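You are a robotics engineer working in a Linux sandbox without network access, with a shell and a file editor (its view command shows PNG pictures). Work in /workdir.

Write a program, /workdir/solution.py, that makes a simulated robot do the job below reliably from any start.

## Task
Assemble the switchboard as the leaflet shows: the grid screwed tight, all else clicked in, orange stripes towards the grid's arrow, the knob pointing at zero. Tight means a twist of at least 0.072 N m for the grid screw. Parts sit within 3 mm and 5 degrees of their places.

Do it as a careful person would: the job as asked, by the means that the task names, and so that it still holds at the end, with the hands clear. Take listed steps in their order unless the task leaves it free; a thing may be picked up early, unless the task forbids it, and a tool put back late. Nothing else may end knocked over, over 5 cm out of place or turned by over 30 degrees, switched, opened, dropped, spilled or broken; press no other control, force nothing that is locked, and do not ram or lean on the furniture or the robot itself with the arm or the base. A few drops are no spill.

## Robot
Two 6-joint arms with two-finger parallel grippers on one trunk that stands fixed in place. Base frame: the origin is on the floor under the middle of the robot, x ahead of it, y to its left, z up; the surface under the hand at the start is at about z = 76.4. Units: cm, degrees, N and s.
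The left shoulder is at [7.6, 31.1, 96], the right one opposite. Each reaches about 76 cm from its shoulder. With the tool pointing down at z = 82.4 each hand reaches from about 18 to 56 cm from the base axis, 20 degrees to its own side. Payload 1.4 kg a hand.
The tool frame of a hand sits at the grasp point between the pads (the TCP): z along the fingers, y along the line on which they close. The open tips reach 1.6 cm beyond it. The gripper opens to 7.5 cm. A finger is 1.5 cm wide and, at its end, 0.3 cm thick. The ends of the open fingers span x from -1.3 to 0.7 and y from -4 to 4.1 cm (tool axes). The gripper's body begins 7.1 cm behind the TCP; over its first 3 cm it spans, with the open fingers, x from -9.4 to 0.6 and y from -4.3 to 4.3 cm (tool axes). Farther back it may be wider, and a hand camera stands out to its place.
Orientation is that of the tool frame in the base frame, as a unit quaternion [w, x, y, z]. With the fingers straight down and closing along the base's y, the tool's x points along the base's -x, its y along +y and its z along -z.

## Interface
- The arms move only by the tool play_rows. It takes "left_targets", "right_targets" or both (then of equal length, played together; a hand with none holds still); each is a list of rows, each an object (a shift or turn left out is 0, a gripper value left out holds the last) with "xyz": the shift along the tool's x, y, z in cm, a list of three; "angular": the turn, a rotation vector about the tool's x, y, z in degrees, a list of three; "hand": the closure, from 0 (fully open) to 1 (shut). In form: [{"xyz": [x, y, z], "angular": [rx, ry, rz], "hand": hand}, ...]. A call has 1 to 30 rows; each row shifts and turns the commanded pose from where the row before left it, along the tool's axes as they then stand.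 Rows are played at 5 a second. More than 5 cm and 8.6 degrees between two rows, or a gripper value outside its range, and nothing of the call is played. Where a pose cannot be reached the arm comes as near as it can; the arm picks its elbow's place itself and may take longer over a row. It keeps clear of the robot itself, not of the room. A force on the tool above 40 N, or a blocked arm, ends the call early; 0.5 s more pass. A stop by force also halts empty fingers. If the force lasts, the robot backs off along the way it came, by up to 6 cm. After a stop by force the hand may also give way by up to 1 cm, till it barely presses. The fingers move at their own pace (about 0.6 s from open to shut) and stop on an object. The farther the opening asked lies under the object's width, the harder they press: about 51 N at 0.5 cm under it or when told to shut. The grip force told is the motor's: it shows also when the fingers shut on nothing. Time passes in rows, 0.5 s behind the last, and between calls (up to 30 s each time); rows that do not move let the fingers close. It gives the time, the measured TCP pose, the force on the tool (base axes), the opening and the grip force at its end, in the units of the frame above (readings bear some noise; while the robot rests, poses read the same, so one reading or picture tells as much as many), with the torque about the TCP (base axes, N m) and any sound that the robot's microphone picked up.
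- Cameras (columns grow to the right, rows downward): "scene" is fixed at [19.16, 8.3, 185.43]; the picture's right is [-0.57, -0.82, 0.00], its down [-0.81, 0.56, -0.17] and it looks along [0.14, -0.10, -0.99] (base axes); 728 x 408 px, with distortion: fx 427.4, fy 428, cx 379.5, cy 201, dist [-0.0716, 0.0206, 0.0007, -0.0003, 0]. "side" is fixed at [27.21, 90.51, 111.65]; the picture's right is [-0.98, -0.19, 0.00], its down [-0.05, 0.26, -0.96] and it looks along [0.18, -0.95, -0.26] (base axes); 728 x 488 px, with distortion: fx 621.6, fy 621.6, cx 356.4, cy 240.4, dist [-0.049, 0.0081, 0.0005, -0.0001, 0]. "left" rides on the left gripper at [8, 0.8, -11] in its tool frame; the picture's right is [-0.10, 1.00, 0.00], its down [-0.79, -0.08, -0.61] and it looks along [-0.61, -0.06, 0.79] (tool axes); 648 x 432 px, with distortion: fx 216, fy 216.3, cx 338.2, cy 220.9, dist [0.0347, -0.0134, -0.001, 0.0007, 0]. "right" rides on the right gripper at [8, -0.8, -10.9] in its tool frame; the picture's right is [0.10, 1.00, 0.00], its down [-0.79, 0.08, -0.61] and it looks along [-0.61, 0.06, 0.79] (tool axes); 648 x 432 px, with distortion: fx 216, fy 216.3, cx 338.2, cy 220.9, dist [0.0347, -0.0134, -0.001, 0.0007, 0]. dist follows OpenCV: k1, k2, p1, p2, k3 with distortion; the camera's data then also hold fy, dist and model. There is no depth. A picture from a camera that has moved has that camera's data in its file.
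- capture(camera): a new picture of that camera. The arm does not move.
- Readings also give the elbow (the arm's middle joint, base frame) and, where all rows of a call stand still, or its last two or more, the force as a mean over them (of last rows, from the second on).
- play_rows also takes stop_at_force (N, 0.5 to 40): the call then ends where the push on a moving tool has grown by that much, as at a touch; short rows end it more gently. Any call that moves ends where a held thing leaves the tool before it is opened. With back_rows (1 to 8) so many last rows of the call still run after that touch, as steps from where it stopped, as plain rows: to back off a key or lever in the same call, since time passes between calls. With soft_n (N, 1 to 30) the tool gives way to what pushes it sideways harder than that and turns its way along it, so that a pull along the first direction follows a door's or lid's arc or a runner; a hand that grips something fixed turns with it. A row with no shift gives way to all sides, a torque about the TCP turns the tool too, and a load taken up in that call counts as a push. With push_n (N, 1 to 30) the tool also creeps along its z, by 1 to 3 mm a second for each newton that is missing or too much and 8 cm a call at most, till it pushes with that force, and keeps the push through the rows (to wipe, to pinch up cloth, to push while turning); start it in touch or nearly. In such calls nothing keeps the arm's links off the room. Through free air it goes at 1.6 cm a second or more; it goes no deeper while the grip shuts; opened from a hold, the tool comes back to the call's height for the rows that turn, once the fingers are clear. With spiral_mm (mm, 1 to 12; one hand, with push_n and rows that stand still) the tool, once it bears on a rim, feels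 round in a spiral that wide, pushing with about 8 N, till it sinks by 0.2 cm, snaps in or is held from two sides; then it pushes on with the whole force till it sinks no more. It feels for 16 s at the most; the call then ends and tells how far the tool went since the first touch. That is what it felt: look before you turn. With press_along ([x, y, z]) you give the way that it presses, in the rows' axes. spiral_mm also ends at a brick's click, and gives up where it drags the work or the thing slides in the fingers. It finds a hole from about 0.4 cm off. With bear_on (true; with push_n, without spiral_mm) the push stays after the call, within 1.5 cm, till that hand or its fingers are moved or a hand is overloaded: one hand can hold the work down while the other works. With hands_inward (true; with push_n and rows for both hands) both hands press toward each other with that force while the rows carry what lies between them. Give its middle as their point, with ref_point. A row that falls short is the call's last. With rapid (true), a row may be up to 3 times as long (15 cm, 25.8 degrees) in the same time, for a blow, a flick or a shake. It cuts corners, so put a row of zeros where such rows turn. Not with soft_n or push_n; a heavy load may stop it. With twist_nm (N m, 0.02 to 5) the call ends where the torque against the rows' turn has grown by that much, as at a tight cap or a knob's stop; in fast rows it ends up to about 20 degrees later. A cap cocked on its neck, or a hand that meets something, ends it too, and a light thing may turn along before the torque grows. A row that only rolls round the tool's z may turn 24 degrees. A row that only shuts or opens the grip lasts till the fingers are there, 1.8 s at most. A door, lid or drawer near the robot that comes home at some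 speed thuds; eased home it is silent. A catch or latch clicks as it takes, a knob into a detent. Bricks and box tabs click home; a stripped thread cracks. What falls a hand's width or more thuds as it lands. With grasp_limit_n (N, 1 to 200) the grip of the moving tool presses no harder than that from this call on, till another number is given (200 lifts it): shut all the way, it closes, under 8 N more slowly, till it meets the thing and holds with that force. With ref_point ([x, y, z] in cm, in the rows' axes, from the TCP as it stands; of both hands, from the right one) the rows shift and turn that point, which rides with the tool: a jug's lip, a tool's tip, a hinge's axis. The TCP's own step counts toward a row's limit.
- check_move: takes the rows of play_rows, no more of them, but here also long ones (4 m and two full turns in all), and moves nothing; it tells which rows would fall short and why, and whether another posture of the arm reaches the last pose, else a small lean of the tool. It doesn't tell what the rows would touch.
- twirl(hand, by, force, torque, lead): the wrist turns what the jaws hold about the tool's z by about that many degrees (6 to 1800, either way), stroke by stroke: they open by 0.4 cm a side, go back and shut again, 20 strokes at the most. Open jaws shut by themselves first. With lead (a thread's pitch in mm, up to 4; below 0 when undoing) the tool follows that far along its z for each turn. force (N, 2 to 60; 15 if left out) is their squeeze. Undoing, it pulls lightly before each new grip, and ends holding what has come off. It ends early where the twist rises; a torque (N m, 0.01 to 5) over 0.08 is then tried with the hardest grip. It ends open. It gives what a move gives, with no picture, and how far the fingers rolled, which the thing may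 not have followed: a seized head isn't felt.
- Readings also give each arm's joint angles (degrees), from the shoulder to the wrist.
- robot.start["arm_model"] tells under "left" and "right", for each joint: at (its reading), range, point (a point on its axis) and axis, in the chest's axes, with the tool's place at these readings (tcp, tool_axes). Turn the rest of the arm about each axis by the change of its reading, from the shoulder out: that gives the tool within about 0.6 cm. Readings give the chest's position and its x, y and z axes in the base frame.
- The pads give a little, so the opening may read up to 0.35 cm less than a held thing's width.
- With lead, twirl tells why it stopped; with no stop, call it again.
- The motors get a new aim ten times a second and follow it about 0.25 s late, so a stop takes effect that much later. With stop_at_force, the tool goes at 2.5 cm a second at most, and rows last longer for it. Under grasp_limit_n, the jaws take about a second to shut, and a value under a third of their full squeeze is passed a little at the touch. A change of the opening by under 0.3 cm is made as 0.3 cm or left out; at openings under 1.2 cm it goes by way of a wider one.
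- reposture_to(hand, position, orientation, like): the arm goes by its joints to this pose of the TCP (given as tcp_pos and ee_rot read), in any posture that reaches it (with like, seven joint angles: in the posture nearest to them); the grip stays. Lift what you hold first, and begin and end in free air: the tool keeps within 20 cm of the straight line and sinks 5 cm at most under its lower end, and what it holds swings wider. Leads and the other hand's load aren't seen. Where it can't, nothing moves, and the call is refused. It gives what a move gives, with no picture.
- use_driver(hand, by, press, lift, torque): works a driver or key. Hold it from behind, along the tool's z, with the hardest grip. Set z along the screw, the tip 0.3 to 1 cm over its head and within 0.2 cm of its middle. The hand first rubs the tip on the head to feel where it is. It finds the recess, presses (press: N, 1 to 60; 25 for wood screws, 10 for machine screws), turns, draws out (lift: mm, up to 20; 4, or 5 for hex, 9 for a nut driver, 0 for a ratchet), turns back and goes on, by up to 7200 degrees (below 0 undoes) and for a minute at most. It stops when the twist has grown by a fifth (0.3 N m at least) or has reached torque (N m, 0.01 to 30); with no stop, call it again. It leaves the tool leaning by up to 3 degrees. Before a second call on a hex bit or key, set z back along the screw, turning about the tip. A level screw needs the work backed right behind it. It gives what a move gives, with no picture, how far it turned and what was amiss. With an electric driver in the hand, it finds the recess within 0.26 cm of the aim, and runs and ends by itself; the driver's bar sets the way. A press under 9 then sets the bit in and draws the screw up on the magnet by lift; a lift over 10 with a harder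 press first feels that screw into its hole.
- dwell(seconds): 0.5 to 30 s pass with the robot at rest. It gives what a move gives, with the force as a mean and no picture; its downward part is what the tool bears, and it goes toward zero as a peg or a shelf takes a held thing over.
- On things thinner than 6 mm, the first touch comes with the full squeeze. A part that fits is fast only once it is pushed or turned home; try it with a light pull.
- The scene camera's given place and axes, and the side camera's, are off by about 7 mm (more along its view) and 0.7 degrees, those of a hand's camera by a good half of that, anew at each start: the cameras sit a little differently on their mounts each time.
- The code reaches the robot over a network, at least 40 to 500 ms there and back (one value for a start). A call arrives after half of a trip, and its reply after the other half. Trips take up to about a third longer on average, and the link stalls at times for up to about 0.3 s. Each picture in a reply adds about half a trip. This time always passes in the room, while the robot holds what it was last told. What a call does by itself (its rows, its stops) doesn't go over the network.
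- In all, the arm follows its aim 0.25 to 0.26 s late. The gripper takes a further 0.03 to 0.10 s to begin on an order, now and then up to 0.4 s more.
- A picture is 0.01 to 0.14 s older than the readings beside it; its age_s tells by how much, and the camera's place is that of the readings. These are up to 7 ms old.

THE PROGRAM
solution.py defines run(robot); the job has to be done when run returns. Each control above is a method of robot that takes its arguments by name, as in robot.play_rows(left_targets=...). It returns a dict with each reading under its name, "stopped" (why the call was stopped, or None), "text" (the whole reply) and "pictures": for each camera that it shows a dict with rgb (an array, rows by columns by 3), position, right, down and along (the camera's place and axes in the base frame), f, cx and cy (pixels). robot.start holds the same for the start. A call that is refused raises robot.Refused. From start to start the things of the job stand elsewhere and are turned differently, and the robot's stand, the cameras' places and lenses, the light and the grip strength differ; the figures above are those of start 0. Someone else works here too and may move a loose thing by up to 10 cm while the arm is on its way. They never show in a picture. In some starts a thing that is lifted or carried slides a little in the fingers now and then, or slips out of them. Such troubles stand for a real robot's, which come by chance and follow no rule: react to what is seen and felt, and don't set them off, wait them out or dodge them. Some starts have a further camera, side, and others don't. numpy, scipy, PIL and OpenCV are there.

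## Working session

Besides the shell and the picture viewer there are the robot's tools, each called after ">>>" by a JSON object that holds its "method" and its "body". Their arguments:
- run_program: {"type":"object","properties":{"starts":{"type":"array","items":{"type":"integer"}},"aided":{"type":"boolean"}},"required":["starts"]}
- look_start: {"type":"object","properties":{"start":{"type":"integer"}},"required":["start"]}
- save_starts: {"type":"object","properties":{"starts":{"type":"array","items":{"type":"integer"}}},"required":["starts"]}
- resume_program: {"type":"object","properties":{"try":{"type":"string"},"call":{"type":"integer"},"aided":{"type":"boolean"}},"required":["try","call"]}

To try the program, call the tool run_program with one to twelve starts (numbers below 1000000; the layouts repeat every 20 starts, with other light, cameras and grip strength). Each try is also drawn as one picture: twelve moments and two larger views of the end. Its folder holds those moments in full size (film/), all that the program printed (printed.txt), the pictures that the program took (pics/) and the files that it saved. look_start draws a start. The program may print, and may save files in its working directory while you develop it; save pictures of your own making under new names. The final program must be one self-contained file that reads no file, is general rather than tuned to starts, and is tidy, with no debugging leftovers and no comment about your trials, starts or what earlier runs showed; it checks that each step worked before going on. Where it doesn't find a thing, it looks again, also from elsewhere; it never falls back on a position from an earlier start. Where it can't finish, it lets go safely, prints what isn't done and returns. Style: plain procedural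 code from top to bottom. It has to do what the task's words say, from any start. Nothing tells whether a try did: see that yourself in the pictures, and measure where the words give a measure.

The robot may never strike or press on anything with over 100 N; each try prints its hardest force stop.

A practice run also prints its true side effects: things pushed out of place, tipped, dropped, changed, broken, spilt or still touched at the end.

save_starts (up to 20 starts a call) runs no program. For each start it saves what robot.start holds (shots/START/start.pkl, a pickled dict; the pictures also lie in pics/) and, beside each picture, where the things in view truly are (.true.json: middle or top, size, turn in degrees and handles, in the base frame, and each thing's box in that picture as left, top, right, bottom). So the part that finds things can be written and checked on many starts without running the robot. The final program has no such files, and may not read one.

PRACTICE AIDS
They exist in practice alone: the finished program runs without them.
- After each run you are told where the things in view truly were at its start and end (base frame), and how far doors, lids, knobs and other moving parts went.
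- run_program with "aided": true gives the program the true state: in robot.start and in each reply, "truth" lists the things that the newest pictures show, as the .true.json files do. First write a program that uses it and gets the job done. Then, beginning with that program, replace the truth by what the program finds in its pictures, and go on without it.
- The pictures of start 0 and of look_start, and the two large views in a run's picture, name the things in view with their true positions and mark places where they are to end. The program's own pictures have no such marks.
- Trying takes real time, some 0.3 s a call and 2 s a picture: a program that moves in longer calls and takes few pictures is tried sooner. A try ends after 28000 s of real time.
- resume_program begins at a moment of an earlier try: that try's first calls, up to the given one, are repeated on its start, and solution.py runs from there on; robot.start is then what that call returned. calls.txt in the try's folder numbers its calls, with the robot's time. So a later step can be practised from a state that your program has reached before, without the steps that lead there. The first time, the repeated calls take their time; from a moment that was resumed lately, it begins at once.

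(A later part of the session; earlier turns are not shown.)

```bash
cd /workdir; cat src/i_look.py dev/live.py
```

```text
# ---------------------------------------------------------------- looking at things, and looking for them

LEVEL = np.array([1, 1, 0.1, 0.3, 0.3, 6])
SLIDE = np.array([0.8, 0.8, 0, 0, 0, 4])
SEATED = np.array([0.05, 0.05, 0.03, 0.3, 0.3, 0.5])
SLIP = np.array([0.8, 0.04, 0.5, 1.5, 7, 1.5])
LOOKALIKES = (("rocker", "indicator", "fuse"), ("socket", "regulator"))
OVERVIEW = ((0, 4), (-2, 27), (-12, -8), (-8, -28), (8, -18))


def things_of(*kinds):
    return [thing for thing in world.things if thing.kind in kinds]


def find_board(views):
    """The pose of the rectangle of the board's size that is the most wood-coloured against its surroundings."""
    x, y = np.meshgrid(np.arange(-5, 95, 0.5), np.arange(-75, 75, 0.5), indexing="ij")
    points, yellows, counts = np.stack([x, y, np.full_like(x, BOARD_Z)], -1), 0, 0.2
    for view in views:
        colour, rays = np.log(sample(view.rgb, project(view, points)) + 6), points - view.pose[:3, 3]
        shown, yellow = in_picture(view, carry(inv(view.pose), points)), colour[..., 1] - colour[..., 2]
        if len(views) > 1:
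            shown &= (unit(rays)[..., 2] < -0.4) & (cast(view.robot, view.pose[:3, 3], rays.reshape(-1, 3))[0] > 1).reshape(x.shape)
        cloth = np.percentile(yellow[shown], 25) if len(views) == 1 else TONES[2 * PAINT["cloth"], 2]
        yellows, counts = yellows + shown * (np.clip(yellow - cloth, 0, 0.24) - 0.12), counts + shown
    x_near, y_near = np.meshgrid(*[np.arange(-46, 46.1, 0.5)] * 2, indexing="ij")
    best = []
    for yaw in np.arange(-20, 20.1, 0.5):
        along = np.stack([x_near, y_near], -1) @ turn((0, 0, yaw))[:2, :2]
        out = (np.abs(along) - SHAPES["board"].high[:2]).max(-1)
        mask = np.clip(-out, -0.5, 0.5) * np.where(out > -3, out < 2.5, 0.15)
        score = cv2.filter2D(np.float32(yellows / counts), -1, np.float32(mask), borderType=cv2.BORDER_CONSTANT)
        best.append((score.max(), x.ravel()[score.argmax()], y.ravel()[score.argmax()], BOARD_Z, yaw))
    score, *place = max(best)
    return flat(*place) if score > 25 else None


def found_share(view, group):
    """Fit a group of things to the picture: for each the count of edge points and the share of them that was found."""
    return dict(zip(group, zip(*fit_things(view, group)))) if group else {}


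def overall(shares):
    count, share = np.reshape(list(shares), (-1, 2)).T
    return count.sum(), count @ share / max(count.sum(), 1)


def fit_afresh(view, group):
    """Fit a group that shows poorly, as it is and as if it had slid more and more, and keep the best, or none.
    In the fingers a part slides sooner than it tips."""
    memory, outcomes, root = remember(), [], group[0]
    for slack in (0, 0.4, 1, 2.4)[:3 + (root.holder is not None)]:
        restore(memory)
        if root.holder is None:
            loosen(root, slack * (SLIDE if root.kind in ("board", "box") else 0.8 * LEVEL))
        else:
            loosen(root, SLIP * np.repeat((min(slack, 1), slack ** 2 / 6), 3))
        for part in group[1:]:
            loosen(part, 0.12 * slack * LEVEL)
        shares = found_share(view, group)
        outcomes.append((overall(shares.values())[1] - 0.13 * np.sqrt(slack), shares, remember()))
        if outcomes[-1][0] > 0.66:
            break
    score, shares, state = max(outcomes, key=lambda outcome: outcome[0])
    restore(state if score > 0.42 else memory)
    return shares if score > 0.42 else {thing: (count, 0) for thing, (count, _) in shares.items()}


def agreement(view, groups):
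    """The mean share of edges found, over the groups at rest that show well; None unless there are several."""
    counts = [overall(view.shares[thing] for thing in group) for group in groups if group[0].holder is None]
    shares = [share for count, share in counts if count >= 30]
    return np.mean(shares) if len(shares) > 1 else None


def doubt_arm(view, groups, memory):
    """Where most things show off their places at once, try whether the arm's error has been misjudged instead.

    Returns the state from before the picture, with more doubt of the arm if that explains the picture."""
    before, shares, after = agreement(view, groups), view.shares, remember()
    view.all_off = before is not None and before < 0.5
    for slack in (0.25, 0.6) if view.all_off else ():
        restore(memory)
        world.doubt[view.hand.slot, view.hand.slot] += np.diag((slack * ERROR_DOUBT) ** 2)
        doubtful, view.shares = remember(), found_share(view, list(shares))
        if (agreement(view, groups) or 0) > max(0.6, before + 0.2):
            return doubtful
    restore(after)
    view.shares = shares
    return memory


def refine(view, ignore=()):
    """Refine all poses by a picture. view.seen and view.missed list what showed as it should, and what did not."""
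    things = [thing for thing in scenery(ignore)[:-3]
              if thing.holder in (None, view.hand) and thing.kind not in ("driver", "screw")]
    groups = [[thing for thing in family(root) if thing in things] for root in things if root.host is None]
    for root, *_ in groups:
        loosen(root, 0.015 * LEVEL if root.holder is None else 0.06 * SLIP)
    memory, view.shares = remember(), found_share(view, things)
    memory = doubt_arm(view, groups, memory)
    counts = [overall(view.shares[thing] for thing in group) for group in groups]
    poor = [(count, group) for group, (count, share) in zip(groups, counts)
            if count >= 8 and share < 0.64 or any(view.shares[thing][0] > 150 and view.shares[thing][1] < 0.6 for thing in group)]
    if poor:
        restore(memory)
        view.shares.update(found_share(view, [thing for thing in things if not any(thing in group for _, group in poor)]))
    for count, group in sorted(poor, key=lambda each: -each[0]):
        if count >= 45 or group[0].holder is not None:
            view.shares.update(fit_afresh(view, group))
    view.seen = [thing for thing, (count, share) in view.shares.items() if count >= 8 and share > 0.38]
    view.missed = [thing for thing, (count, share) in view.shares.items() if count >= 30 and share <= 0.38]


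def look(hand, ignore=()):
    """Take a picture and refine by it. If all seems off, the arm may still have been settling: look once more."""
    view = take_view(hand)
    memory = remember()
    refine(view, ignore)
    if view.all_off:
        restore(memory)
        play(hand, [{}] * 3)
        view = take_view(hand)
        refine(view, ignore)
    return view


def look_at(point, distance, earlier=(), ignore=()):
    """Bring a camera to where it sees the point, unlike the earlier views if it can, and look."""
    lines, offers = [unit(point - view.pose[:3, 3]) for view in earlier], []
    for hand in world.hands:
        cost, tool = viewpoint(hand, point, distance, lines)
        cost += 0.8 * hand.parked + norm(point - hand.shoulder[:3, 3]) / 12 + 5 * (hand.held is not None)
        offers.append((cost, hand, tool))
    _, hand, tool = min(offers, key=lambda offer: offer[0])
    if tool is not None:
        travel(hand, tool, None if hand.held else FULL_OPENING)
    view = look(hand, ignore)
    balance(view)
    return view


def whole(thing):
    """A thing and all that sits in it, as one body."""
    parts = family(thing)
    shape = thing.shape if len(parts) == 1 else solid(*[
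        piece(carry(inv(thing.pose) @ part.pose, each.corners), list(PAINTS)[each.paint])
        for part in parts for each in part.shape.pieces])
    return Record(kind=thing.kind, shape=shape, thing=thing)


def take_find(thing, offer):
    """Box and plate look the same either way round; they count as facing the way they did."""
    flip = thing.kind in ("box", "plate") and offer.pose[:3, 0] @ thing.pose[:3, 0] < 0
    put(thing, offer.pose @ flat(0, 0, 0, 180 * flip), 0.7 * pose_doubts(offer))


def find_in(views, things):
    """Search the pictures for those of the things that are lost, the large ones first."""
    fineness = dict(tones=[STEEL]) if things[0].kind == "screw" else dict(stride=2)
    evidences = [evidence(view, scenery(), **fineness) for view in views]
    for kinds in (["box"], ["grid"], ["plate"], ["driver"], sum(LOOKALIKES, ()), ["knob"], ["screw"]):
        wanted = [whole(thing) for thing in things if thing.lost and thing.kind in kinds]
        if wanted:
            seeds = [seed for seed in seeds_of(wanted, evidences, len(wanted) + 7)
                     if all(norm(seed[:2] - dud[:2]) > wanted[0].shape.radius for dud in wanted[0].thing.duds)]
            for body, offer in search(wanted, evidences, scenery(), seeds):
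                take_find(body.thing, offer)
                explain(evidences, offer)
    return not any(thing.lost and thing.kind != "driver" for thing in things)


def lose(thing):
    for part in family(thing):
        part.lost = True


def seek(things, near=None):
    """Look for things: round a point first, then all over the board, then from close by."""
    board, tiny = world.things[0], things[0].kind == "screw"
    for thing in things:
        lose(thing)
    tours = [([carry(board.pose, (*spot, 0)) for spot in OVERVIEW], 29)] * (not tiny)
    tours += [([carry(board.pose, (x, y, 0)) for y in ys], 20)
              for x, ys in ((14, (10, -6, -22)), (-2, (-30, -14, 2)), (-16, (2, -16, -34)), (6, (20, 34)), (-14, (34, 18)))]
    if near is not None:
        tours = [([near, near], 18 if tiny else 26)] * 2 + tours
    earlier = []
    for points, distance in tours:
        for point in points:
            earlier.append(look_at(point, distance, earlier if point is near else ()))
        if find_in(earlier[-max(len(points), 4):], things):
            return True
    return False


def inspect(thing):
    """Look at a loose thing closely from two sides and settle how it lies. Tells whether it is there."""
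    views, middle, body = [], middle_of(thing), whole(thing)
    for _ in range(2):
        views.append(look_at(middle, 14 + body.shape.radius, views, ignore=family(thing)))
    others, stride = scenery(family(thing)), 1 + (body.shape.radius > 6)
    evidences = [evidence(view, others, window_round(view, middle, body.shape.radius + 2.5), stride) for view in views]
    rivals = [Record(kind=kind, shape=SHAPES[kind]) for kinds in LOOKALIKES if thing.kind in kinds for kind in kinds]
    seeds = seeds_of([body], evidences, 1) if thing.kind == "screw" else []
    offers = offers_at(seeds[0] if seeds else middle, rivals or [body], evidences, others)
    best = max((offer for offer in offers if offer.kind == thing.kind), key=worth, default=None)
    if best is None or best.share < 0.45 or best.total < 0.93 * max(offer.total for offer in offers):
        return False
    take_find(thing, best)
    return True


def sight(hand, part):
    """Look from where the hand is and refine the poses; tells whether the part shows about where it was thought."""
    world.view = view = look(hand)
    if part.kind != "screw":
        return part in view.seen
    balance(view)
    found = refit_screw(part, view)
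    hidden, held = found.covered < 30, part.holder is not None
    if found.share > (0.65 if held else 0.5) and not hidden:
        part.pose, part.grip = found.pose, inv(tool_of(hand)) @ found.pose
    return found.share > 0.5 or hidden or held


def faces_right(part, view):
    """Whether the picture shows the part's markings where they are thought to be, rather than on another side."""
    balance(view)
    evidences = [evidence(view, scenery([part]), window_round(view, middle_of(part), part.shape.radius + 1))]
    totals = [exact_support(Record(shape=part.shape, pose=part.pose @ flat(0, 0, 0, yaw)), evidences)[0]
              for yaw in (0, *(range(20, 341, 20) if part.kind == "knob" else [180]))]
    return part.kind not in VARIANTS or totals[0] > max(totals[1:]) - 10


def learn_arm(hand, point):
    """Learn how a hand's camera sits, and from pictures of the box near the point how its arm is off."""
    board, box = world.things[:2]
    views = []
    for distance in (25, 22, 24, 20, 26, 23):
        _, tool = viewpoint(hand, point, distance, [unit(point - view.pose[:3, 3]) for view in views])
        if tool is None or not travel(hand, tool, FULL_OPENING):
            continue
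        hand.calibrated = hand.calibrated or calibrate_camera(hand)
        if box.lost:
            view = take_view(hand)
            balance(view)
            if find_in([view], [box]):
                put(box, flat(*box.pose[:2, 3], BOARD_Z, yaw_of(box.pose)), (2.5, 2.5, 0.02, 0.05, 0.05, 4))
                fit_things(view, [box])
        views.append(look(hand, [board]))
        if sum(box in view.seen for view in views) >= 3 and hand.calibrated:
            return True
    return False


def get_ready():
    """Find the board and the box, and get to know both arms. Tells whether that has worked."""
    for hand in world.hands:
        park(hand)
    frame = find_board([make_view(world.robot.capture(camera="scene")["pictures"]["scene"])])
    for hand in world.hands:
        if frame is None:
            travel(hand, pointing((42, 0.3 * hand.shoulder[1, 3], 112), 0, -15), FULL_OPENING)
            frame = find_board([take_view(hand)])
    if frame is None:
        return False
    board, point = add_thing("board", frame, np.zeros(6)), carry(frame, (-5, 0, 0))
    for kind in ("box", "grid", "plate", "driver", "knob", "screw", "screw") + 3 * ("rocker",) + sum(LOOKALIKES, ()):
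        add_thing(kind, frame, np.zeros(6)).lost = True
    for hand in sorted(world.hands, key=lambda hand: norm(hand.shoulder[:3, 3] - point)):
        if not learn_arm(hand, point) and not (find_box() and learn_arm(hand, middle_of(world.things[1]))):
            return False
    frame = find_board([look_at(carry(frame, (0, y, 0)), 29, ignore=[board]) for y in (-27, 0, 27)])
    put(board, board.pose if frame is None else frame, (0.6, 0.6, 0.01, 0.03, 0.03, 0.6))
    return True
# development harness: runs src/*.py with logging, saved pictures and saved states
import os,sys,time,pickle,functools,traceback,glob,copyreg
os.environ.setdefault('OPENBLAS_NUM_THREADS','1')
import env
from env import *
np.set_printoptions(suppress=True,linewidth=200,precision=2)
env.Thing.__module__='env'
L=Record(depth=0,calls=0,pics=0,truth=[],t=0,cpu=time.process_time(),last='')
def out(*a): print(f"{L.t:5.0f} c{L.calls:<4d}"+'  '*L.depth,*a)
class TimeUp(BaseException): pass
L.until=time.time()+3600*float(os.environ.get('HOURS',2.6))
class Spy:
    def __init__(s,r): s.r=r; s.start=r.start; s.Refused=r.Refused
    def __getattr__(s,k):
        f=getattr(s.r,k)
        def g(**kw):
            if time.time()>L.until: raise TimeUp()
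            try: o=f(**kw)
            except s.Refused as e: out('REFUSED',str(e)[:200]); raise
            L.calls+=1; L.t=o.get('time',L.t)
            if 'truth' in o: L.truth=o['truth']
            if k=='capture': L.pics+=1; L.pic=o['pictures'][kw['camera']]
            extra=[l for l in o['text'].split('\n') if l and l!='heard: snap' and 'torque grew' not in l and not l.startswith(('time:','left_','right_','chest','left joints','right joints','stops so far'))]
            if extra and k!='capture': out('said:',' | '.join(extra).replace('; the commanded pose is now the measured one','')[:230])
            return o
        return g
def nm(t): return t.kind if hasattr(t,'kind') else str(t)
def where(t): return f"{t.kind}{middle_of(t).round(1).tolist()} yaw {yaw_of(t.pose):.0f} tilt {angle_between(t.pose[:3,2],UP):.0f}"+(' LOST' if t.lost else '')
def truth_of(t):
    B=[b for b in truth_bodies(L.truth) if b.kind=='box']; T=[x for x in L.truth if NAMES.get(x['name'])==t.kind]
    if not B or not T or world.things[1].lost: return ''
    M=world.things[1].pose@inv(B[0].pose); c=min(T,key=lambda x:norm(carry(M,x['centre'])-middle_of(t)))
    return f" TRUE d{carry(M,c['centre'])-middle_of(t)} yaw {wrap(c['yaw']+90+yaw_of(M)):.0f} tilt {c['tilt']}"
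def audit():
    B=[x for x in L.truth if x['name']=='surface box'] or [x for x in L.truth if x['name']=='module grid']
    if not B: return out('AUDIT no box')
    G=flat(*B[0]['centre'][:2],0,B[0]['yaw']+90); r=[]; want=dict(grid=81.1,screw=80.5,rocker=81.2,indicator=81.05,fuse=81.1,socket=80.9,regulator=81.4,knob=83.15,plate=81.8)
    for t in world.things:
        T=[x for x in L.truth if NAMES.get(x['name'])==t.kind]
        if t.kind not in want: continue
        if not T: r.append(t.kind[:3]+'?'); continue
        s=(t.base.seat@t.seat if t.kind=='knob' else t.seat)[:2,3]*(t.kind!='grid'); c=min(T,key=lambda x:norm(carry(inv(G),x['centre'])[:2]-s))
        d=carry(inv(G),c['centre'])-np.r_[s,want[t.kind]]; y=0 if t.kind=='screw' else wrap(c['yaw']-B[0]['yaw'],180 if t.kind in('fuse','indicator') else 360)
        if t.kind=='screw' and norm(d)>10: r.append('scr?')
        elif norm(d)>.17 or abs(y)>2 or c['tilt']>1: r.append(f"{t.kind} {d} yaw {y} tilt {c['tilt']}")
    out('AUDIT',*r)
def save(name):
    d={k:v for k,v in world.__dict__.items() if k not in('robot','reply','view')}
    pickle.dump(dict(world=d,calls=L.calls,pics=L.pics),open(name+'.state','wb')); out('== state',name)
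def wrapf(name,before=None,after=None,nest=True):
    f=getattr(env,name)
    def g(*a,**k):
        if before: before(*a,**k)
        L.depth+=nest
        try: r=f(*a,**k)
        finally: L.depth-=nest
        if after: after(r,*a,**k)
        return r
    setattr(env,name,g)
def dump_view(v):
    ok,jpg=cv2.imencode('.png',np.asarray(L.pic['rgb'])[...,::-1])
    pickle.dump(dict(png=jpg,pic={k:x for k,x in L.pic.items() if k!='rgb'},pose=v.pose,hand=v.hand.name,tool=tool_of(v.hand),width=v.hand.width,joints=[h.joints for h in world.hands],
        things=[(t.kind,t.pose,t.lost) for t in world.things],before=L.before,shares=[(t.kind,t.holder is not None,*x) for t,x in v.shares.items()],truth=L.truth),open(f'p{L.pics:03d}.pk','wb'))
def b_look(v,ignore=()):
    L.before=pickle.dumps(dict(world={k:x for k,x in world.__dict__.items() if k not in('robot','reply','view','things')},things=[{k:x for k,x in t.__dict__.items() if k in('kind','pose','slot','grip','lost')}|dict(host=t.host and world.things.index(t.host),holder=t.holder and t.holder.name) for t in world.things],ignore=[world.things.index(t) for t in ignore]))
def a_look(r,v,ignore=()):
    dump_view(v)
    out(f'. p{L.pics}',v.hand.name[0],' '.join(f'{t.kind[:3]}:{n}/{s:.1f}' for t,(n,s) in v.shares.items() if t.holder or (n>=30 and s<.45)),*(['MISSED',*map(nm,v.missed)] if v.missed else []),'ALL OFF'*int(v.all_off))
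def a_afresh(r,v,g):
    d=twist_between(L.was,g[0].pose,g[0].shape.middle)
    if norm(d[:3])>.15 or norm(d[3:])>1.5: out('afresh',g[0].kind,d,'%d/%.2f'%overall(r.values()))
def a_plan(p,part,*a):
    if p is None: return out('plan NONE')
    out('plan',p.hand.name,'HOME' if p.home else 'stage',f'cost {p.cost:.1f} tilt {angle_between((part.pose@p.grip)[:3,2],-UP):.0f} hold {angle_between(p.hold[:3,2],-UP):.0f} w{p.width:.1f} open {p.opening:.1f} pad',carry(p.hold,p.centre)[[0,2]],'away',p.away,*([] if p.home else ['rest',p.rest[:3,3],round(angle_between(p.rest[:3,2],UP))]))
def hook():
    wrapf('refine',before=b_look,after=a_look,nest=False); wrapf('fit_afresh',before=lambda v,g:setattr(L,'was',g[0].pose),after=a_afresh,nest=False)
    wrapf('calibrate_camera',after=lambda r,h:out('calibrate',h.name,r),nest=False)
    wrapf('get_ready',after=lambda r:(out('ready',r,where(world.things[0]),where(world.things[1]),*[f'{h.error[:6]} {h.error[6:12]}' for h in world.hands]),save('ready')))
    wrapf('seek',before=lambda t,near=None:out('seek',*map(nm,t)),after=lambda r,t,near=None:(out('seek ->',r),[out('  ',where(x),truth_of(x)) for x in t]))
    wrapf('inspect',after=lambda r,t:out('inspect',r,where(t),truth_of(t)))
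    wrapf('plan_move',after=a_plan)
    wrapf('take',before=lambda t,p:setattr(L,'planned',t.pose),after=lambda r,t,p:out('take',r,'w',p.hand.width,'g',p.hand.squeeze,*(['slip',twist_between(p.hold,t.grip,p.centre),truth_of(t)] if t.holder else ['moved',twist_between(L.planned,t.pose,p.centre),truth_of(t)])))
    wrapf('slide',after=lambda r,h,*a,**k:r or 'twist_nm' in k or out('slide FAILED',h.name,'room %.0f'%joint_room(joints_for(h,a[-1])),'F',h.force.round()),nest=False)
    wrapf('settle',after=lambda r,h,*a,**k:r or out('settle FAILED','F',h.force.round()),nest=False)
    wrapf('sight',after=lambda r,h,t:r or out('sight FAILED',t.kind,world.view.shares.get(t)),nest=False)
    wrapf('set_down',after=lambda r,t,*a:out('set_down',where(t)))
    wrapf('line_up',after=lambda r,t,p:out('line_up',r,'off',twist_between(seat_of(t)@p.spin,t.pose),truth_of(t)))
    wrapf('press',after=lambda r,h,f,*a,**k:(h.held or (not 0.5<h.width<1.1 and ('heard' in world.reply['text'] or f==30 or L.__dict__.get('v')))) and out('press',f,*k,'heard' in world.reply['text'],'F',h.force.round(),'h %.2f'%env.height_over_seat(h.held,Record(hand=h)) if h.held else 'z %.2f'%tool_of(h)[2,3]),nest=False)
    wrapf('put_home',after=lambda r,t,p:out('put_home',r,'off',twist_between(seat_of(t),t.pose),truth_of(t)))
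    wrapf('refit_screw',after=lambda r,s,*a:out('refit %.2f cov %.0f'%(r.share,r.covered),twist_between(s.pose,r.pose,(0,0,1.4))),nest=False)
    wrapf('fit_part',before=lambda t:(save('%02d%s'%(L.calls,t.kind)),out('FIT',t.kind)),after=lambda r,t:out('FIT',t.kind,'->',r,'cpu %.0f'%time.process_time()))
    wrapf('tighten',before=lambda t:(save('%02dtighten'%L.calls),out('TIGHTEN')),after=lambda r,t:out('TIGHTEN ->',r,where(world.things[1]),truth_of(t)))
    wrapf('turn_stroke',after=lambda r,s,h,*a:(r is not False or a[3] is not env.RUNNING) and out('turned',a[3],r,'total %.0f'%s.turned,*[(x['centre'][2],x['yaw']) for x in L.truth if x['name'] in('surface box','grid screw')]),nest=False)
    wrapf('off_seat',after=lambda r,t:out('off_seat %.2f %.1f'%r,truth_of(t)))
    wrapf('click_in',after=lambda r,t,h:out('click_in',r,truth_of(t)))
    old=env.exact_support; L.es=[]
    def es(*a): r=old(*a); L.es.append(r[0]); return r
    env.exact_support=es
    wrapf('faces_right',before=lambda *a:L.es.clear(),after=lambda r,t,v:t.kind in VARIANTS and (not r or L.es[0]-max(L.es[1:])<150) and out('faces',r,'%.0f vs %.0f'%(L.es[0],max(L.es[1:]))),nest=False)
    wrapf('assemble',after=lambda r:(out('RESULT',r),hasattr(world.things[2],'seat') and audit()),nest=False)
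    wrapf('best_stroke',after=lambda r,p:out('stroke',*([r[1].name,*np.round(r[2:])] if r else ['NONE'])))
    wrapf('feel_tip',after=lambda r,t,p:out('felt',truth_of(t)))
    wrapf('set_opening',after=lambda r,h,o,**k:L.__dict__.get('v') and o==0 and out('shut',h.width,h.squeeze),nest=False)
    wrapf('travel',after=lambda r,h,*a:r or out('travel FAILED',h.name),nest=False)
env.MOST_FAILURES=4
def start(robot,state=None):
    sys.stdout=open('log.txt','w',buffering=1); hook(); spy=Spy(robot); L.truth=robot.start.get('truth',[])
    if state:
        d=pickle.load(open(state,'rb')); world.__dict__.update(d['world']); world.robot=spy; L.calls,L.pics=d['calls'],d['pics']
        for t in world.things: t.shape=SHAPES[t.kind]; t.duds=[]
        for h in world.hands: h.aim=None
        if not hasattr(world.hands[0],'sightings'):
            for h in world.hands: h.sightings=[]
            for f in sorted(glob.glob(os.path.dirname(state)+'/p*.pk'))[:L.pics]:
                p=pickle.load(open(f,'rb')); k=int(p['hand']=='right'); h=pickle.loads(p['before'])['world']['hands'][k]; world.hands[k].sightings.append((h.read,h.read@h.mounts[-1]))
            for h in world.hands:
                m,h.bias=reckoned_mount(h); h.error[17:20]*=0; h.last_read=None
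                h.mount=m@inv(mean_pose(h.mounts))@h.mount if 0 else h.mount
        note(robot.start if 'left_tcp_pos' in robot.start else spy.dwell(seconds=.5))
    return spy
def guarded(f,*a):
    try: f(*a)
    except TimeUp: out('TIME UP'); audit()
    except Exception: traceback.print_exc(file=sys.stdout); sys.__stdout__.write('CRASH\n')
    out('END cpu %.0f pics %d'%(time.process_time(),L.pics))
def keep_going():
    f,t=env.fit_part,env.tighten
    def safe(g,p):
        try: g(p)
        except Exception:
            traceback.print_exc(file=sys.stdout); sys.__stdout__.write('CRASH\n')
            for h in world.hands:
                if h.held: env.let_go(h,3)
        return True
    env.fit_part=lambda p: safe(f,p) and (p.kind!='grid' or p.host is not None); env.tighten=lambda s: s.host is None or safe(t,s)
def full(robot,tight=True):
    spy=start(robot)
    if not tight: env.tighten=lambda s:True
    keep_going(); guarded(env.run,spy)
def rest(robot,state):
    """resume from a '<call><kind>.state' and do all that is left"""
    spy=start(robot,state); keep_going()
    def go():
        S=things_of('screw'); order=[things_of('grid')[0],*S,*sorted(things_of('rocker'),key=lambda p:-p.seat[1,3]),*[things_of(k)[0] for k in('fuse','indicator','socket','regulator','knob','plate')]]
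        for p in order:
            if p.host is None: env.fit_part(p)
            if p is S[1] and 'rocker' not in state and ('screw' in state or 'grid' in state or 'tighten' in state): [env.tighten(s) for s in S]
        for h in world.hands: env.park(h)
        env.look_at(middle_of(world.things[1]),24); audit()
    guarded(go)
def some(robot,kinds):
    """only one part of each of these kinds (a kind may repeat)"""
    spy=start(robot); keep_going(); f=env.fit_part; kinds=list(kinds); env.tighten=lambda s:True
    def g(p):
        if p.kind not in kinds: return True
        kinds.remove(p.kind); return f(p)
    env.fit_part=g; guarded(env.run,spy)
START=int(os.getcwd().split('start')[-1]) if 'start' in os.getcwd() else None
```

```bash
cd /workdir; cat src/h_find.py
```

```text
# ---------------------------------------------------------------- telling from colours what lies where
# A tone is a paint as it looks on a top face (even index) or on a side face (odd index).

TO_TONE = np.array([[1 / 3, 1 / 3, 1 / 3], [1, -1, 0], [0, 1, -1]])
TONES = (COLOURS @ TO_TONE.T)[:, None] + [(0, 0, 0), (-0.42, 0.07, 0.08)]
TONE_LEEWAYS = np.hypot(LEEWAYS[:, None], [(0, 0, 0), (0.045, 0.2, 0.25)])
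TONES[PAINT["steel"]], TONE_LEEWAYS[PAINT["steel"]] = TONES[PAINT["steel"], 0] + (0, 0.02, 0.02), LEEWAYS[PAINT["steel"]]
TONES, TONE_LEEWAYS = TONES.reshape(-1, 3).astype(np.float32), TONE_LEEWAYS.reshape(-1, 3).astype(np.float32)
STEEL = 2 * PAINT["steel"]


def tone_of(paint, normal):
    return 2 * paint + (normal[..., 2] < 0.55)


def spots_of(rows, columns):
    return np.stack(np.meshgrid(columns, rows), -1).reshape(-1, 2)


def balance(view):
    """Take out the camera's colour cast and the uneven light, by what the board and the cloth look like."""
    rows, columns = (np.arange(4, size, 9) for size in view.rgb.shape[:2])
    paint = cast(view.robot + scenery(), view.pose[:3, 3], sight_lines(view, spots_of(rows, columns)))[2]
    off = (np.log(view.rgb[np.ix_(rows, columns)].reshape(-1, 3) + 6) - COLOURS[paint]) @ TO_TONE.T
    grounds = [some for some in (paint == PAINT["wood"], paint == PAINT["cloth"]) if some.sum() > 40]
    if not grounds:
        return
    usual = np.mean([np.median(off[some], axis=0) for some in grounds], axis=0)
    plain = np.any(grounds, axis=0) & (np.abs(off - usual) < (0.8, 0.08, 0.1)).all(1)
    sums = cv2.GaussianBlur(np.c_[plain * (off - usual)[:, 0], plain].reshape(len(rows), -1, 2), (0, 0), 4.5)
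    light = cv2.resize(sums[..., 0] / (sums[..., 1] + 0.02), view.rgb.shape[1::-1])[..., None]
    view.rgb = np.maximum((view.rgb + 6) * np.exp(-light - inv(TO_TONE) @ usual) - 6, 0).astype(np.float32)


def long_runs(mask, length):
    """The part of a mask that holds straight runs of this length."""
    mask, runs = cv2.dilate(np.uint8(mask), np.ones((2, 2), np.uint8)), np.zeros(mask.shape, np.uint8)
    for angle in np.radians(range(0, 180, 6)):
        line, (x, y) = np.zeros((length, length), np.uint8), np.rint(length // 2 * np.r_[np.cos(angle), np.sin(angle)])
        cv2.line(line, (int(length // 2 - x), int(length // 2 - y)), (int(length // 2 + x), int(length // 2 + y)), 1)
        runs |= cv2.dilate(cv2.erode(mask, line, borderValue=0), line[::-1, ::-1])
    return cv2.dilate(runs, np.ones((5, 5), np.uint8)) > 0


def steel_evidence(light, red, green, surfaces, in_box, plain):
    """How much each pixel looks like a screw: grey against wood and cloth, a bright spot against the dark grid,
    and elsewhere as the plain evidence says."""
    near = np.ones((5, 5), np.uint8)
    ground, cloth, dark = (cv2.erode(np.uint8(np.isin(surfaces, [PAINT[name] for name in names])), near) > 0
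                           for names in (("wood", "cloth"), ("cloth",), ("black", "brass", "hole")))
    pink = red - 0.31 * green
    bare = np.float32(cloth & (pink > 0.07) & (pink < 0.17))
    sums = cv2.GaussianBlur(np.dstack([bare * (pink - 0.096), bare]), (0, 0), 7)
    pink -= cloth * np.maximum(sums[..., 0] / (sums[..., 1] + 0.02), 0)
    grey = np.clip((0.052 - pink) / 0.022, -2, 2) - cloth * np.clip((green - 0.1) / 0.02, 0, 4)
    spot = cv2.morphologyEx(cv2.morphologyEx(light, cv2.MORPH_CLOSE, near), cv2.MORPH_TOPHAT, np.ones((21, 21), np.uint8))
    shine = np.clip(np.minimum((spot - 0.27) / 0.08, grey + 1.5), -2, 2)
    steel = np.select([ground, dark & in_box], [grey, shine], np.minimum(0.5 * plain, 0.4))
    return np.minimum(steel, (light - 3.5) / 0.1) * ~long_runs(steel > 0.5, 41)


def evidence(view, bodies, window=None, stride=1, tones=range(len(TONES))):
    """For each tone and pixel: how much better the tone explains the pixel than the bodies known to be there."""
    size, bodies = np.array(view.rgb.shape[1::-1]), view.robot + bodies
    low, high = (np.zeros(2, int), size) if window is None else np.clip(np.rint(window).astype(int), 0, size)
    columns, rows = (np.arange(min(a, c - 2), max(b, min(a, c - 2) + 2), stride) for a, b, c in zip(low, high, size))
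    rays = sight_lines(view, spots_of(rows, columns))
    rgb = cv2.GaussianBlur(view.rgb, (0, 0), 0.5 * stride)[np.ix_(rows, columns)] + 6
    light, red, green = np.moveaxis(np.log(rgb) @ TO_TONE.T.astype(np.float32), -1, 0)
    depth, which, paint, normal = (each.reshape(light.shape + each.shape[1:]) for each in cast(bodies, view.pose[:3, 3], rays))
    grain = (1.2 * np.exp(-light)) ** 2

    def likeness(tone):
        (level, reddish, greenish), (hue, brighter, darker) = TONES[tone], TONE_LEEWAYS[tone]
        return np.exp(-0.5 * (((light - level) / np.where(light > level, brighter, darker)) ** 2
                              + ((red - reddish) ** 2 + 0.6 * (green - greenish) ** 2) / (hue ** 2 + grain)))

    known, near = tone_of(paint, normal), np.ones((1 + 2 * (2 // stride),) * 2, np.uint8)
    expected = 0.15 * np.float32(cv2.morphologyEx(np.uint8(paint), cv2.MORPH_GRADIENT, np.ones((3, 3), np.uint8)) > 0)
    for tone in np.unique(known):
        alike = likeness(tone)
        if tone == 2 * PAINT["cloth"]:
            alike = np.maximum(alike, 0.6 * likeness(2 * PAINT["leaf"]))
        expected = np.maximum(expected, alike * cv2.dilate(np.uint8(known == tone), near))
    free = cv2.dilate(np.uint8(np.isin(paint, (PAINT["other"], PAINT["paper"])) | (which < len(view.robot))), near) == 0
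    gains = np.zeros((len(TONES),) + light.shape, np.float32)
    for tone in tones:
        gains[tone] = free * np.log((likeness(tone) + 0.08) / (expected + 0.08))
    in_box = np.array([getattr(body, "kind", "") in ("box", "grid") for body in bodies])[which]
    gains[STEEL:STEEL + 2] = free * steel_evidence(light, red, green, paint, in_box, gains[STEEL])
    return Record(view=view, low=np.array([columns[0], rows[0]]), stride=stride, gains=gains,
                  depth=np.float32(depth), rays=rays.reshape(light.shape + (3,)))


def window_round(view, point, radius):
    corners = project(view, point + radius * lattice((-1, 1), (-1, 1), (-0.7, 0.7)))
    return np.array([corners.min(0) - 3, corners.max(0) + 3])


def spread_directions(count):
    height, angle = np.linspace(-1, 1, 2 * count + 1)[1::2], np.arange(count) * np.pi * (3 - np.sqrt(5))
    return np.c_[np.sqrt(1 - height ** 2)[:, None] * np.c_[np.cos(angle), np.sin(angle)], height]


DIRECTIONS = spread_directions(120)


def skin_of(shape, count=700):
    """Points spread over a solid's surface, with their normals, areas and paints, and from where each one shows."""
    if hasattr(shape, "skin"):
        return shape.skin
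    hulls, found = [ConvexHull(part.corners) for part in shape.pieces], []
    cell = sum(hull.area for hull in hulls) / count
    for part, hull in zip(shape.pieces, hulls):
        triangles = hull.points[hull.simplices]
        areas = np.cumsum(norm(np.cross(triangles[:, 1] - triangles[:, 0], triangles[:, 2] - triangles[:, 0]), axis=1)) / 2
        index = np.arange(max(30, int(areas[-1] / cell)))
        at = np.searchsorted(areas, (index + 0.5) / len(index) * areas[-1])
        shares = (index[:, None] * (0.754878, 0.569840) + 0.5) % 1
        shares = np.where(shares.sum(1, keepdims=True) > 1, 1 - shares, shares)
        points = triangles[at, 0] + np.einsum("nk,nkj->nj", shares, triangles[at, 1:] - triangles[at, :1])
        found.append(np.c_[points, hull.equations[at, :3], np.full((len(at), 2), (areas[-1] / len(at), part.paint))])
    found, body = np.vstack(found), [Record(shape=shape, pose=np.eye(4))]
    outside = found[:, :3] + 0.015 * found[:, 3:6]
    shows = np.array([cast(body, 100 * way, outside - 100 * way)[0] > 1 for way in DIRECTIONS])
    keep = np.random.default_rng(0).permutation(np.flatnonzero(shows.any(0)))
    found = found[keep].astype(np.float32)
    shape.skin = Record(point=found[:, :3], normal=found[:, 3:6], area=found[:, 6], paint=found[:, 7].astype(int),
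                        shows=shows[:, keep] | (DIRECTIONS @ found[:, 3:6].T < 0.1))
    return shape.skin


def support(shape, frames, evidences, share=1.0):
    """For each pose of the solid: the evidence summed over the pixels that it would cover, and how many they are."""
    skin = skin_of(shape)
    some = slice(int(len(skin.point) * share))
    total, covered = np.zeros(len(frames)), np.zeros(len(frames))
    tone = 2 * skin.paint[some] + (frames[:, 2, :3].astype(np.float32) @ skin.normal[some].T < 0.55)
    for each in evidences:
        to_camera = (inv(each.view.pose) @ frames).astype(np.float32)
        local = np.swapaxes(to_camera[:, :3, :3] @ skin.point[some].T + to_camera[:, :3, 3:], 1, 2)
        eye = -np.einsum("nij,ni->nj", to_camera[:, :3, :3], to_camera[:, :3, 3])
        facing = np.maximum(eye @ skin.normal[some].T - (skin.normal * skin.point).sum(1)[some], 0)
        depth = np.maximum(local[..., 2], 2)
        column, row = np.moveaxis(np.rint((pixels(each.view, local) - each.low) / each.stride).astype(int), -1, 0)
        height, width = each.depth.shape
        inside = (column >= 0) & (column < width) & (row >= 0) & (row < height) & (depth > 2)
        at = np.where(inside, row * width + column, 0)
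        shows = skin.shows[((eye - shape.middle) @ DIRECTIONS.T).argmax(1), some]
        area = (inside & shows & (depth < each.depth.ravel()[at] + 0.4)) * facing * skin.area[some] / depth ** 3
        area *= each.view.focal.prod() / share
        total += (area * each.gains.ravel()[tone * (height * width) + at]).sum(1)
        covered += area.sum(1)
    return total, covered


# How each kind can lie: the turns from upright about its own x and y.
SIDES, ENDS, OVER = [(90, 0, 0), (-90, 0, 0)], [(0, 90, 0), (0, -90, 0)], [(180, 0, 0)]
RESTS = {kind: [turn(vector) for vector in [(0, 0, 0)] + others] for kinds, others in (
    (("box", "grid", "plate", "driver"), []),
    (("rocker", "indicator", "fuse", "socket", "regulator"), SIDES + OVER + ENDS),
    (("knob",), SIDES[:1] + OVER)) for kind in kinds}


def relief(bodies, centre, radius, cell, spread=1):
    """A function that tells how high the bodies reach at places round the centre, within so many cells."""
    steps, eye = np.arange(-radius, radius, cell), np.r_[centre[:2], 5000.0]
    depth = cast(bodies, eye, lattice(steps, steps, [TABLE_Z - eye[2]]))[0]
    heights = cv2.dilate((eye[2] + (TABLE_Z - eye[2]) * depth).reshape(len(steps), -1), np.ones((spread, spread)))

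    def height_at(places):
        index = np.clip(np.rint((places[..., :2] - centre[:2] + radius) / cell).astype(int), 0, len(steps) - 1)
        return heights[index[..., 0], index[..., 1]]

    return height_at


def laid_down(shape, middles, axes, height_at):
    """Poses of the solid with its middle over these places, let down till it touches."""
    feet = np.vstack([shape.corners[::1 + len(shape.corners) // 40], skin_of(shape).point[:40]]) - shape.middle
    feet = feet @ np.swapaxes(axes, 1, 2)
    heights = (height_at(middles[:, None, :2] + feet[..., :2]) - feet[..., 2]).max(1)
    return poses(np.c_[middles[:, :2], heights] - axes @ shape.middle, axes)


def rough_poses(body, seed, evidences, height_at):
    """Of many resting poses round the seed: the best upright one, and the best few with another rest or yaw."""
    shape, rests = body.shape, np.array(RESTS[body.kind])
    steps = shape.radius * (np.linspace(-0.45, 0.45, 4) if shape.radius < 6 else np.linspace(-0.7, 0.7, 12))
    rest, yaw, x, y = lattice(range(len(rests)), range(0, 360, 15), steps, steps).T
    axes, skin = turns(2, yaw) @ rests[rest.astype(int)], skin_of(shape)
    bulk = np.average(skin.point, axis=0, weights=skin.area) - shape.middle
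    frames = laid_down(shape, seed[:2] + np.c_[x, y] - (axes @ bulk)[:, :2], axes, height_at)
    total, best = support(shape, frames, evidences, 0.2)[0], []
    for allowed in (rest == 0, True, True, True)[:2 + len(rests) // 2]:
        at = np.where(allowed, total, -np.inf).argmax()
        best.append(frames[at])
        total[(rest == rest[at]) & ((np.abs(wrap(yaw - yaw[at])) < 50) | (body.kind == "knob"))] = -np.inf
    return best


def polish(body, frame, evidences, height_at, doubts, rounds=6, count=120, share=0.5):
    """Move a resting pose till it has the most support. Returns it, its support and the pixels covered."""
    shape, random = body.shape, np.random.default_rng(0)
    mean, spread, middle = np.zeros(6), np.diag(doubts), carry(frame, shape.middle)
    for _ in range(rounds):
        twists = mean + np.vstack([np.zeros(6), random.normal(size=(count, 6)) @ spread.T])
        axes = Rotation.from_rotvec(np.radians(twists[:, 3:])).as_matrix() @ frame[:3, :3]
        frames = laid_down(shape, middle + twists[:, :3], axes, height_at)
        frames[:, 2, 3] += twists[:, 2]
        total, covered = support(shape, frames, evidences, share)
        tilt = np.abs(axes[:, 2] @ np.array(RESTS[body.kind])[:, 2].T).max(1)
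        order = np.argsort(covered.mean() * (twists[:, 2] ** 2 + 1.5 * (1 - tilt)) - total)
        best = twists[order[:count // 8]]
        mean, spread = best.mean(0), root_of(0.8 * np.cov(best.T) + 0.25 * spread @ spread.T)
    total, covered = support(shape, frames[order[:1]], evidences)
    return Record(kind=body.kind, shape=shape, pose=frames[order[0]], total=total[0], covered=covered[0])


def best_poses(body, seed, evidences, height_at):
    """The best supported pose near the seed, and the upright one too if it is not far behind."""
    tilt = 0.3 if body.shape.radius > 6 else 6
    doubts = np.array([min(0.15 * body.shape.radius, 0.9)] * 2 + [0.1, tilt, tilt, 7])
    found = [polish(body, frame, evidences, height_at, doubts, 4, 64, 0.35)
             for frame in rough_poses(body, seed, evidences, height_at)]
    best = max(found, key=lambda each: each.total)
    kept = [best] + found[:1] * int(best.pose[2, 2] < 0.9 and found[0].total > 0.7 * best.total)
    return [polish(body, each.pose, evidences, height_at, 0.5 * doubts) for each in kept if each.total > 0]


def seeds_of(wanted, evidences, count):
    """The places where the most of the wanted bodies' paints shows unexplained."""
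    radius = np.mean([body.shape.radius for body in wanted])
    paints = np.unique(np.concatenate([body.shape.paints for body in wanted]))
    cell, corner = min(0.4, radius / 4), np.array([5.0, -75.0])
    heap, seen = np.zeros((2, int(88 / cell), int(150 / cell)), np.float32)
    for each in evidences:
        gain = each.gains[np.r_[2 * paints, 2 * paints + 1]].max(0)
        depth = np.minimum(each.depth, 200) + min(0.45 * radius, 1.6) / np.minimum(each.rays[..., 2], -0.2)
        cells = ((each.view.pose[:2, 3] + each.rays[..., :2] * depth[..., None] - corner) / cell).astype(int)
        near = depth < 45 if radius > 1 else depth * norm(each.rays, axis=-1) < 31
        good = (gain != 0) & near & ((cells >= 0) & (cells < heap.shape)).all(-1)
        np.add.at(heap, tuple(cells[good].T), np.maximum(gain[good] - 0.5, 0))
        np.add.at(seen, tuple(cells[good].T), 1)
    heap, seen = (cv2.GaussianBlur(each, (0, 0), 0.42 * radius / cell) for each in (heap, seen))
    heap, seeds = heap / (seen + (0.25 if radius > 1 else 5)), []
    while len(seeds) < count and heap.max() > 0.02:
        row, column = np.unravel_index(heap.argmax(), heap.shape)
        seeds.append(np.r_[corner + cell * (np.array([row, column]) + 0.5), BOARD_Z + 0.3 * min(radius, 4)])
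        cv2.circle(heap, (int(column), int(row)), int(1.15 * radius / cell), 0, -1)
    return seeds


def covered_by(body, each):
    """The pixels of an evidence that the body would cover, with its depth and tone at each."""
    rays, eye = each.rays.reshape(-1, 3), each.view.pose[:3, 3]
    near = np.flatnonzero(norm(np.cross(unit(rays), middle_of(body) - eye), axis=1) < body.shape.radius)
    depth, _, paint, normal = cast([body], eye, rays[near])
    met = depth < each.depth.ravel()[near] + 0.4
    return near[met], depth[met], tone_of(paint, normal)[met]


def exact_support(body, evidences):
    """Like support, but pixel by pixel, so that small markings tell."""
    total, covered = 0.0, 0
    for each in evidences:
        at, _, tone = covered_by(body, each)
        total += each.gains.reshape(len(TONES), -1)[tone, at].sum() * each.stride ** 2
        covered += len(at) * each.stride ** 2
    return total, covered


def explain(evidences, body):
    """What a body that has been found covers is no evidence for others."""
    for each in evidences:
        mask = np.zeros(each.depth.shape, np.uint8)
        mask.ravel()[covered_by(body, each)[0]] = 1
        each.gains[:, cv2.dilate(mask, np.ones((3, 3), np.uint8)) > 0] = 0


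def fit_outline(body, views, others, doubts):
    """Refine a body's pose from its edges in pictures whose cameras' poses are known. Returns the share found."""
    start, pivot, root, state = body.pose, middle_of(body), np.diag(doubts), np.zeros(6)
    marks = [(view, edge_points(view, [body], view.robot + others, 4)) for view in views]
    marks, found = [(view, each) for view, each in marks if len(each.body)], []
    for reach in (4, 3, 2) if marks else ():
        measured = []
        for view, each in marks:
            local, spots, across = place_marks(view, [body], each)
            measured.append(edge_responses(view, spots, across, each.step, reach)
                            + (mark_slopes(view, local, across, pivot) @ root,))
        state, _, found = best_move(*map(np.concatenate, zip(*measured)), state, reach / 3)
        body.pose = nudged(start, root @ state, pivot)
    return np.sum(found) / (len(found) + 3)


def pose_doubts(body):
    tilt = 0.3 if body.shape.radius > 6 else 7 if body.kind == "screw" else 3
    return np.array([0.2, 0.2, 0.08, tilt, tilt, max(tilt, 12 / body.shape.radius)])


VARIANTS = dict(grid=(180,), rocker=(180,), socket=(90, 180, 270), regulator=(90, 180, 270), knob=range(8, 360, 8))


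def turned_right(offer, evidences, others, height_at):
    """Of the poses that share the offer's outline, the one that its markings speak for."""
    views, variants = [each.view for each in evidences], []
    fit_outline(offer, views, others, pose_doubts(offer))
    frames = [offer.pose] + [nudged(offer.pose, np.r_[0, 0, 0, 180 * offer.pose[:3, 0]], middle_of(offer))] * (offer.kind == "knob")
    for frame, yaw in itertools.product(frames, (0, *VARIANTS.get(offer.kind, ()))):
        variant = Record(kind=offer.kind, shape=offer.shape, pose=frame @ flat(0, 0, 0, yaw))
        if offer.kind in ("rocker", "socket", "regulator"):
            variant = polish(offer, variant.pose, evidences, height_at, pose_doubts(offer) * (1.5, 1.5, 1, 1, 1, 1), 5, 80)
            fit_outline(variant, views, others, pose_doubts(offer))
        variant.total, variant.covered = exact_support(variant, evidences)
        variants.append(variant)
    best = max(variants, key=lambda variant: variant.total + 4 * variant.pose[2, 2] * np.sqrt(offer.covered) * (offer.kind == "knob"))
    best.share = fit_outline(best, views, others, pose_doubts(offer))
    return best


def screw_cover(middles, axes, sunk, eyes, rays, fat):
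    """How much of each pixel the screws would cover. Against wood they look slimmer than against black."""
    distance, sight = norm(middles - eyes, axis=1, keepdims=True), unit(middles - eyes)
    across = unit(np.cross(sight, axes + 1e-4))
    along = np.cross(across, sight)
    a, b = (np.float32(way * distance) @ rays.T for way in (along, across))
    sine, cosine = (np.abs(np.float32(way * axes).sum(1, keepdims=True)) for way in (along, sight))
    outside = []
    for radius, middle, half in ((0.35, 0.54, 0.19), (0.14, sunk / 2, 0.74 - sunk / 2)):
        flatness = np.maximum(cosine, 0.3)
        past = np.maximum(np.abs(a - middle * sine) - half * sine + radius * (flatness - cosine), 0) / flatness
        reach = np.hypot(past, b) + 1e-6
        outside.append((reach - radius) * reach / (np.hypot(past / flatness, b) + 1e-6))
    return 0.5 - 0.5 * np.tanh((np.minimum(*outside) - fat) * 175 / np.float32(distance))


def screw_frames(states):
    """Screws' poses about their middles, from the place, the height of the lowest point, the tilt and the yaw."""
    sine, cosine = np.abs(np.sin(np.radians(states[:, 3]))), np.cos(np.radians(states[:, 3]))
    rise = np.maximum(0.8 * cosine + 0.17 * sine, 0.4 * sine - np.minimum(0.4 * cosine, 0.8 * cosine))
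    return poses(states[:, :3] + np.outer(rise, UP), turns(2, states[:, 4]) @ turns(1, states[:, 3]))


def grey_patches(point, evidences, leeway):
    """For each picture: the camera's pose, the sight lines that pass near the point unhindered,
    and how steel-grey each looks."""
    patches = []
    for each in evidences:
        rays, gain = unit(each.rays.reshape(-1, 3)), each.gains[STEEL].ravel()
        line, free = point - each.view.pose[:3, 3], (each.depth * norm(each.rays, axis=-1)).ravel()
        near = (norm(np.cross(rays, line), axis=1) < 1.7) & (gain != 0) & (free > norm(line) - leeway)
        patches.append((each.view.pose, np.float32(rays[near]), 0.5 + gain[near] / 4))
    return patches


def screw_misfit(frames, shifts, patches, fat=0.0):
    """Cover less greyness, for screws' poses about their middles and two sideways shifts of each camera."""
    sunk = 0.65 * (frames[0, 2, 2] > 0.99 and frames[0, 2, 3] < BOARD_Z + 1)
    return np.hstack([screw_cover(frames[:, :3, 3], frames[:, :3, 2], sunk,
                                  camera[:3, 3] + shifts[:, 2 * k:2 * k + 2] @ camera[:3, :2].T, rays, fat) - grey
                      for k, (camera, rays, grey) in enumerate(patches)])


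def fit_screw(frames_of, start, patches, camera_doubt, fat=0.0):
    """Fit a screw whose pose follows from a few numbers, each in units of its doubt."""
    count, grey = len(start), np.concatenate([patch[2] for patch in patches])
    state = np.r_[start, np.zeros(2 * len(patches))]
    for _ in range(9):
        states = state + 0.02 * np.eye(len(state) + 1, len(state), -1)
        frames = frames_of(states[:, :count])
        miss = screw_misfit(frames, camera_doubt * states[:, count:], patches, fat) / 0.6
        slopes = (miss[1:] - miss[0]) / 0.02
        state = state - np.linalg.solve(slopes @ slopes.T + 1.5 * np.eye(len(state)), slopes @ miss[0] + state)
    shape, cover = SHAPES["screw"], 0.6 * miss[0] + grey
    totals = [4 * some.sum() for some in np.split(cover * (grey - 0.25), np.cumsum([len(patch[2]) for patch in patches]))]
    return Record(kind="screw", shape=shape, pose=frames[0] @ pose(-shape.middle), cost=miss[0] @ miss[0] + state @ state,
                  covered=cover.sum(), total=sum(totals), second=sorted(totals)[-2],
                  share=cover @ grey / (cover @ cover + (1 - cover) @ np.maximum(2 * grey - 1, 0) + 3))


def screw_at(seed, evidences, height_at):
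    """The screw that best fits the grey outlines near the seed: lying, on its head, leaning, or in the strip."""
    patches, steps, starts, found = grey_patches(seed, evidences, 1.2), np.linspace(-0.7, 0.7, 6), [], []
    for tilt, lowest, leeway in ((78, 0, 2), (180, 0, 2), (40, -0.6, 15), (115, 0.6, 15)):
        states = lattice(seed[0] + steps, seed[1] + steps, [0], [tilt], range(0, 360, 360 if tilt == 180 else 20))
        states[:, 2] = height_at(screw_frames(states) @ (0, 0, lowest, 1))
        misses = screw_misfit(screw_frames(states), np.zeros((1, 2 * len(patches))), patches)
        in_leaflet = gaps(screw_frames(states)[:, :3] @ (0, 0, -0.8, 1), scenery()[-1:]) < -0.25
        starts.append((states[((misses ** 2).sum(1) + 1e4 * in_leaflet).argmin()], (1, 1, 0.06, leeway, 50), 1 + leeway / 70))
    starts += [(np.r_[hole, 0, 0], (0.12, 0.12, 0.05, 1, 1), 0.7)
               for hole in carry(world.things[0].pose, STRIP_HOLES) if norm(hole - seed) < 1.3]
    for start, doubts, odds in starts:
        found.append(fit_screw(lambda states: screw_frames(start + states * doubts), np.zeros(5), patches, 0.06))
        found[-1].cost *= odds
    return min(found, key=lambda each: each.cost)


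def refit_screw(screw, view):
    """The screw as one more picture shows it. In the fingers it may have slid and tipped."""
    head, middle = carry(screw.pose, (0, 0, 1.4)), middle_of(screw)
    patches = grey_patches(middle, [evidence(view, scenery([screw]), window_round(view, middle, 2.4))], 0.55)
    held, tip_shows = screw.holder is not None, angle_between(screw.pose[:3, 2], view.pose[:3, 3] - head) > 20
    axes = np.diag((0.09, 0.09, 0.07, 1, 1, 4 * tip_shows))
    if held:
        axes = both_axes(tool_of(screw.holder)) * (0.1, 0.02, 0.1, 2 * tip_shows, 4 * tip_shows, 0.5 * tip_shows)

    def frames_of(states):
        twists = states @ axes.T
        spins = Rotation.from_rotvec(np.radians(twists[:, 3:])).as_matrix()
        return poses(head + twists[:, :3] + spins @ (middle - head), spins @ screw.pose[:3, :3])

    starts = lattice((0, -3, 3), [0], [0], [0], (0, -2, 2), [0])[:9 if held else 1]
    return min((fit_screw(frames_of, start, patches, 0.015, 0.075 * held) for start in starts), key=lambda each: each.cost)


def convincing(offer):
    return offer.share > (0.2 if offer.kind == "driver" else 0.35) and offer.total > 0.25 * offer.covered + 3 * np.sqrt(offer.covered) + 5


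def offers_at(seed, wanted, evidences, bodies):
    """The best pose near the seed for each of the wanted kinds, from the pictures that show the most there."""
    probe = Record(shape=SHAPES["knob"], pose=pose(seed))
    near = [each for each in evidences if in_picture(each.view, carry(inv(each.view.pose), seed), -20)]
    near = sorted(near, key=lambda each: -np.count_nonzero(each.gains[STEEL].ravel()[covered_by(probe, each)[0]]))[:3]
    height_at = relief([body for body in bodies if body is not SHELF], seed,
                       2 + 1.8 * max(body.shape.radius for body in wanted), 0.2)
    if near and wanted[0].kind == "screw":
        offers = [screw_at(seed, near, height_at)]
        return [offer for offer in offers if convincing(offer) and offer.second > 15]
    offers = [offer for body in {body.kind: body for body in wanted}.values() if near
              for offer in best_poses(body, seed, near, height_at) if offer.total > 0.2 * offer.covered]
    least = 0.5 * max((offer.total for offer in offers), default=0)
    offers = [turned_right(offer, near, bodies, height_at) for offer in offers if offer.total > least]
    return [offer for offer in offers if convincing(offer)]


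def search(wanted, evidences, bodies, seeds):
    """Where the wanted bodies lie, as pairs of a body and its find, shared out so as to have the most support."""
    sites = []
    for seed in seeds:
        for offer in offers_at(seed, wanted, evidences, bodies):
            same = [site for site in sites if norm(middle_of(site[0]) - middle_of(offer)) < max(0.75 * offer.shape.radius, 1)]
            same[0].append(offer) if same else sites.append([offer])
        if sum(max(offer.share for offer in site) > 0.7 for site in sites) >= len(wanted):
            break
    best = [[max((offer for offer in site if offer.kind == body.kind), key=worth, default=None) for site in sites]
            for body in wanted]
    table = np.array([[worth(offer) for offer in row] for row in best]).reshape(len(wanted), -1)
    return [(wanted[a], best[a][b]) for a, b in zip(*linear_sum_assignment(-table)) if best[a][b] is not None]


def worth(offer):
    return 0 if offer is None else offer.total * offer.share
```

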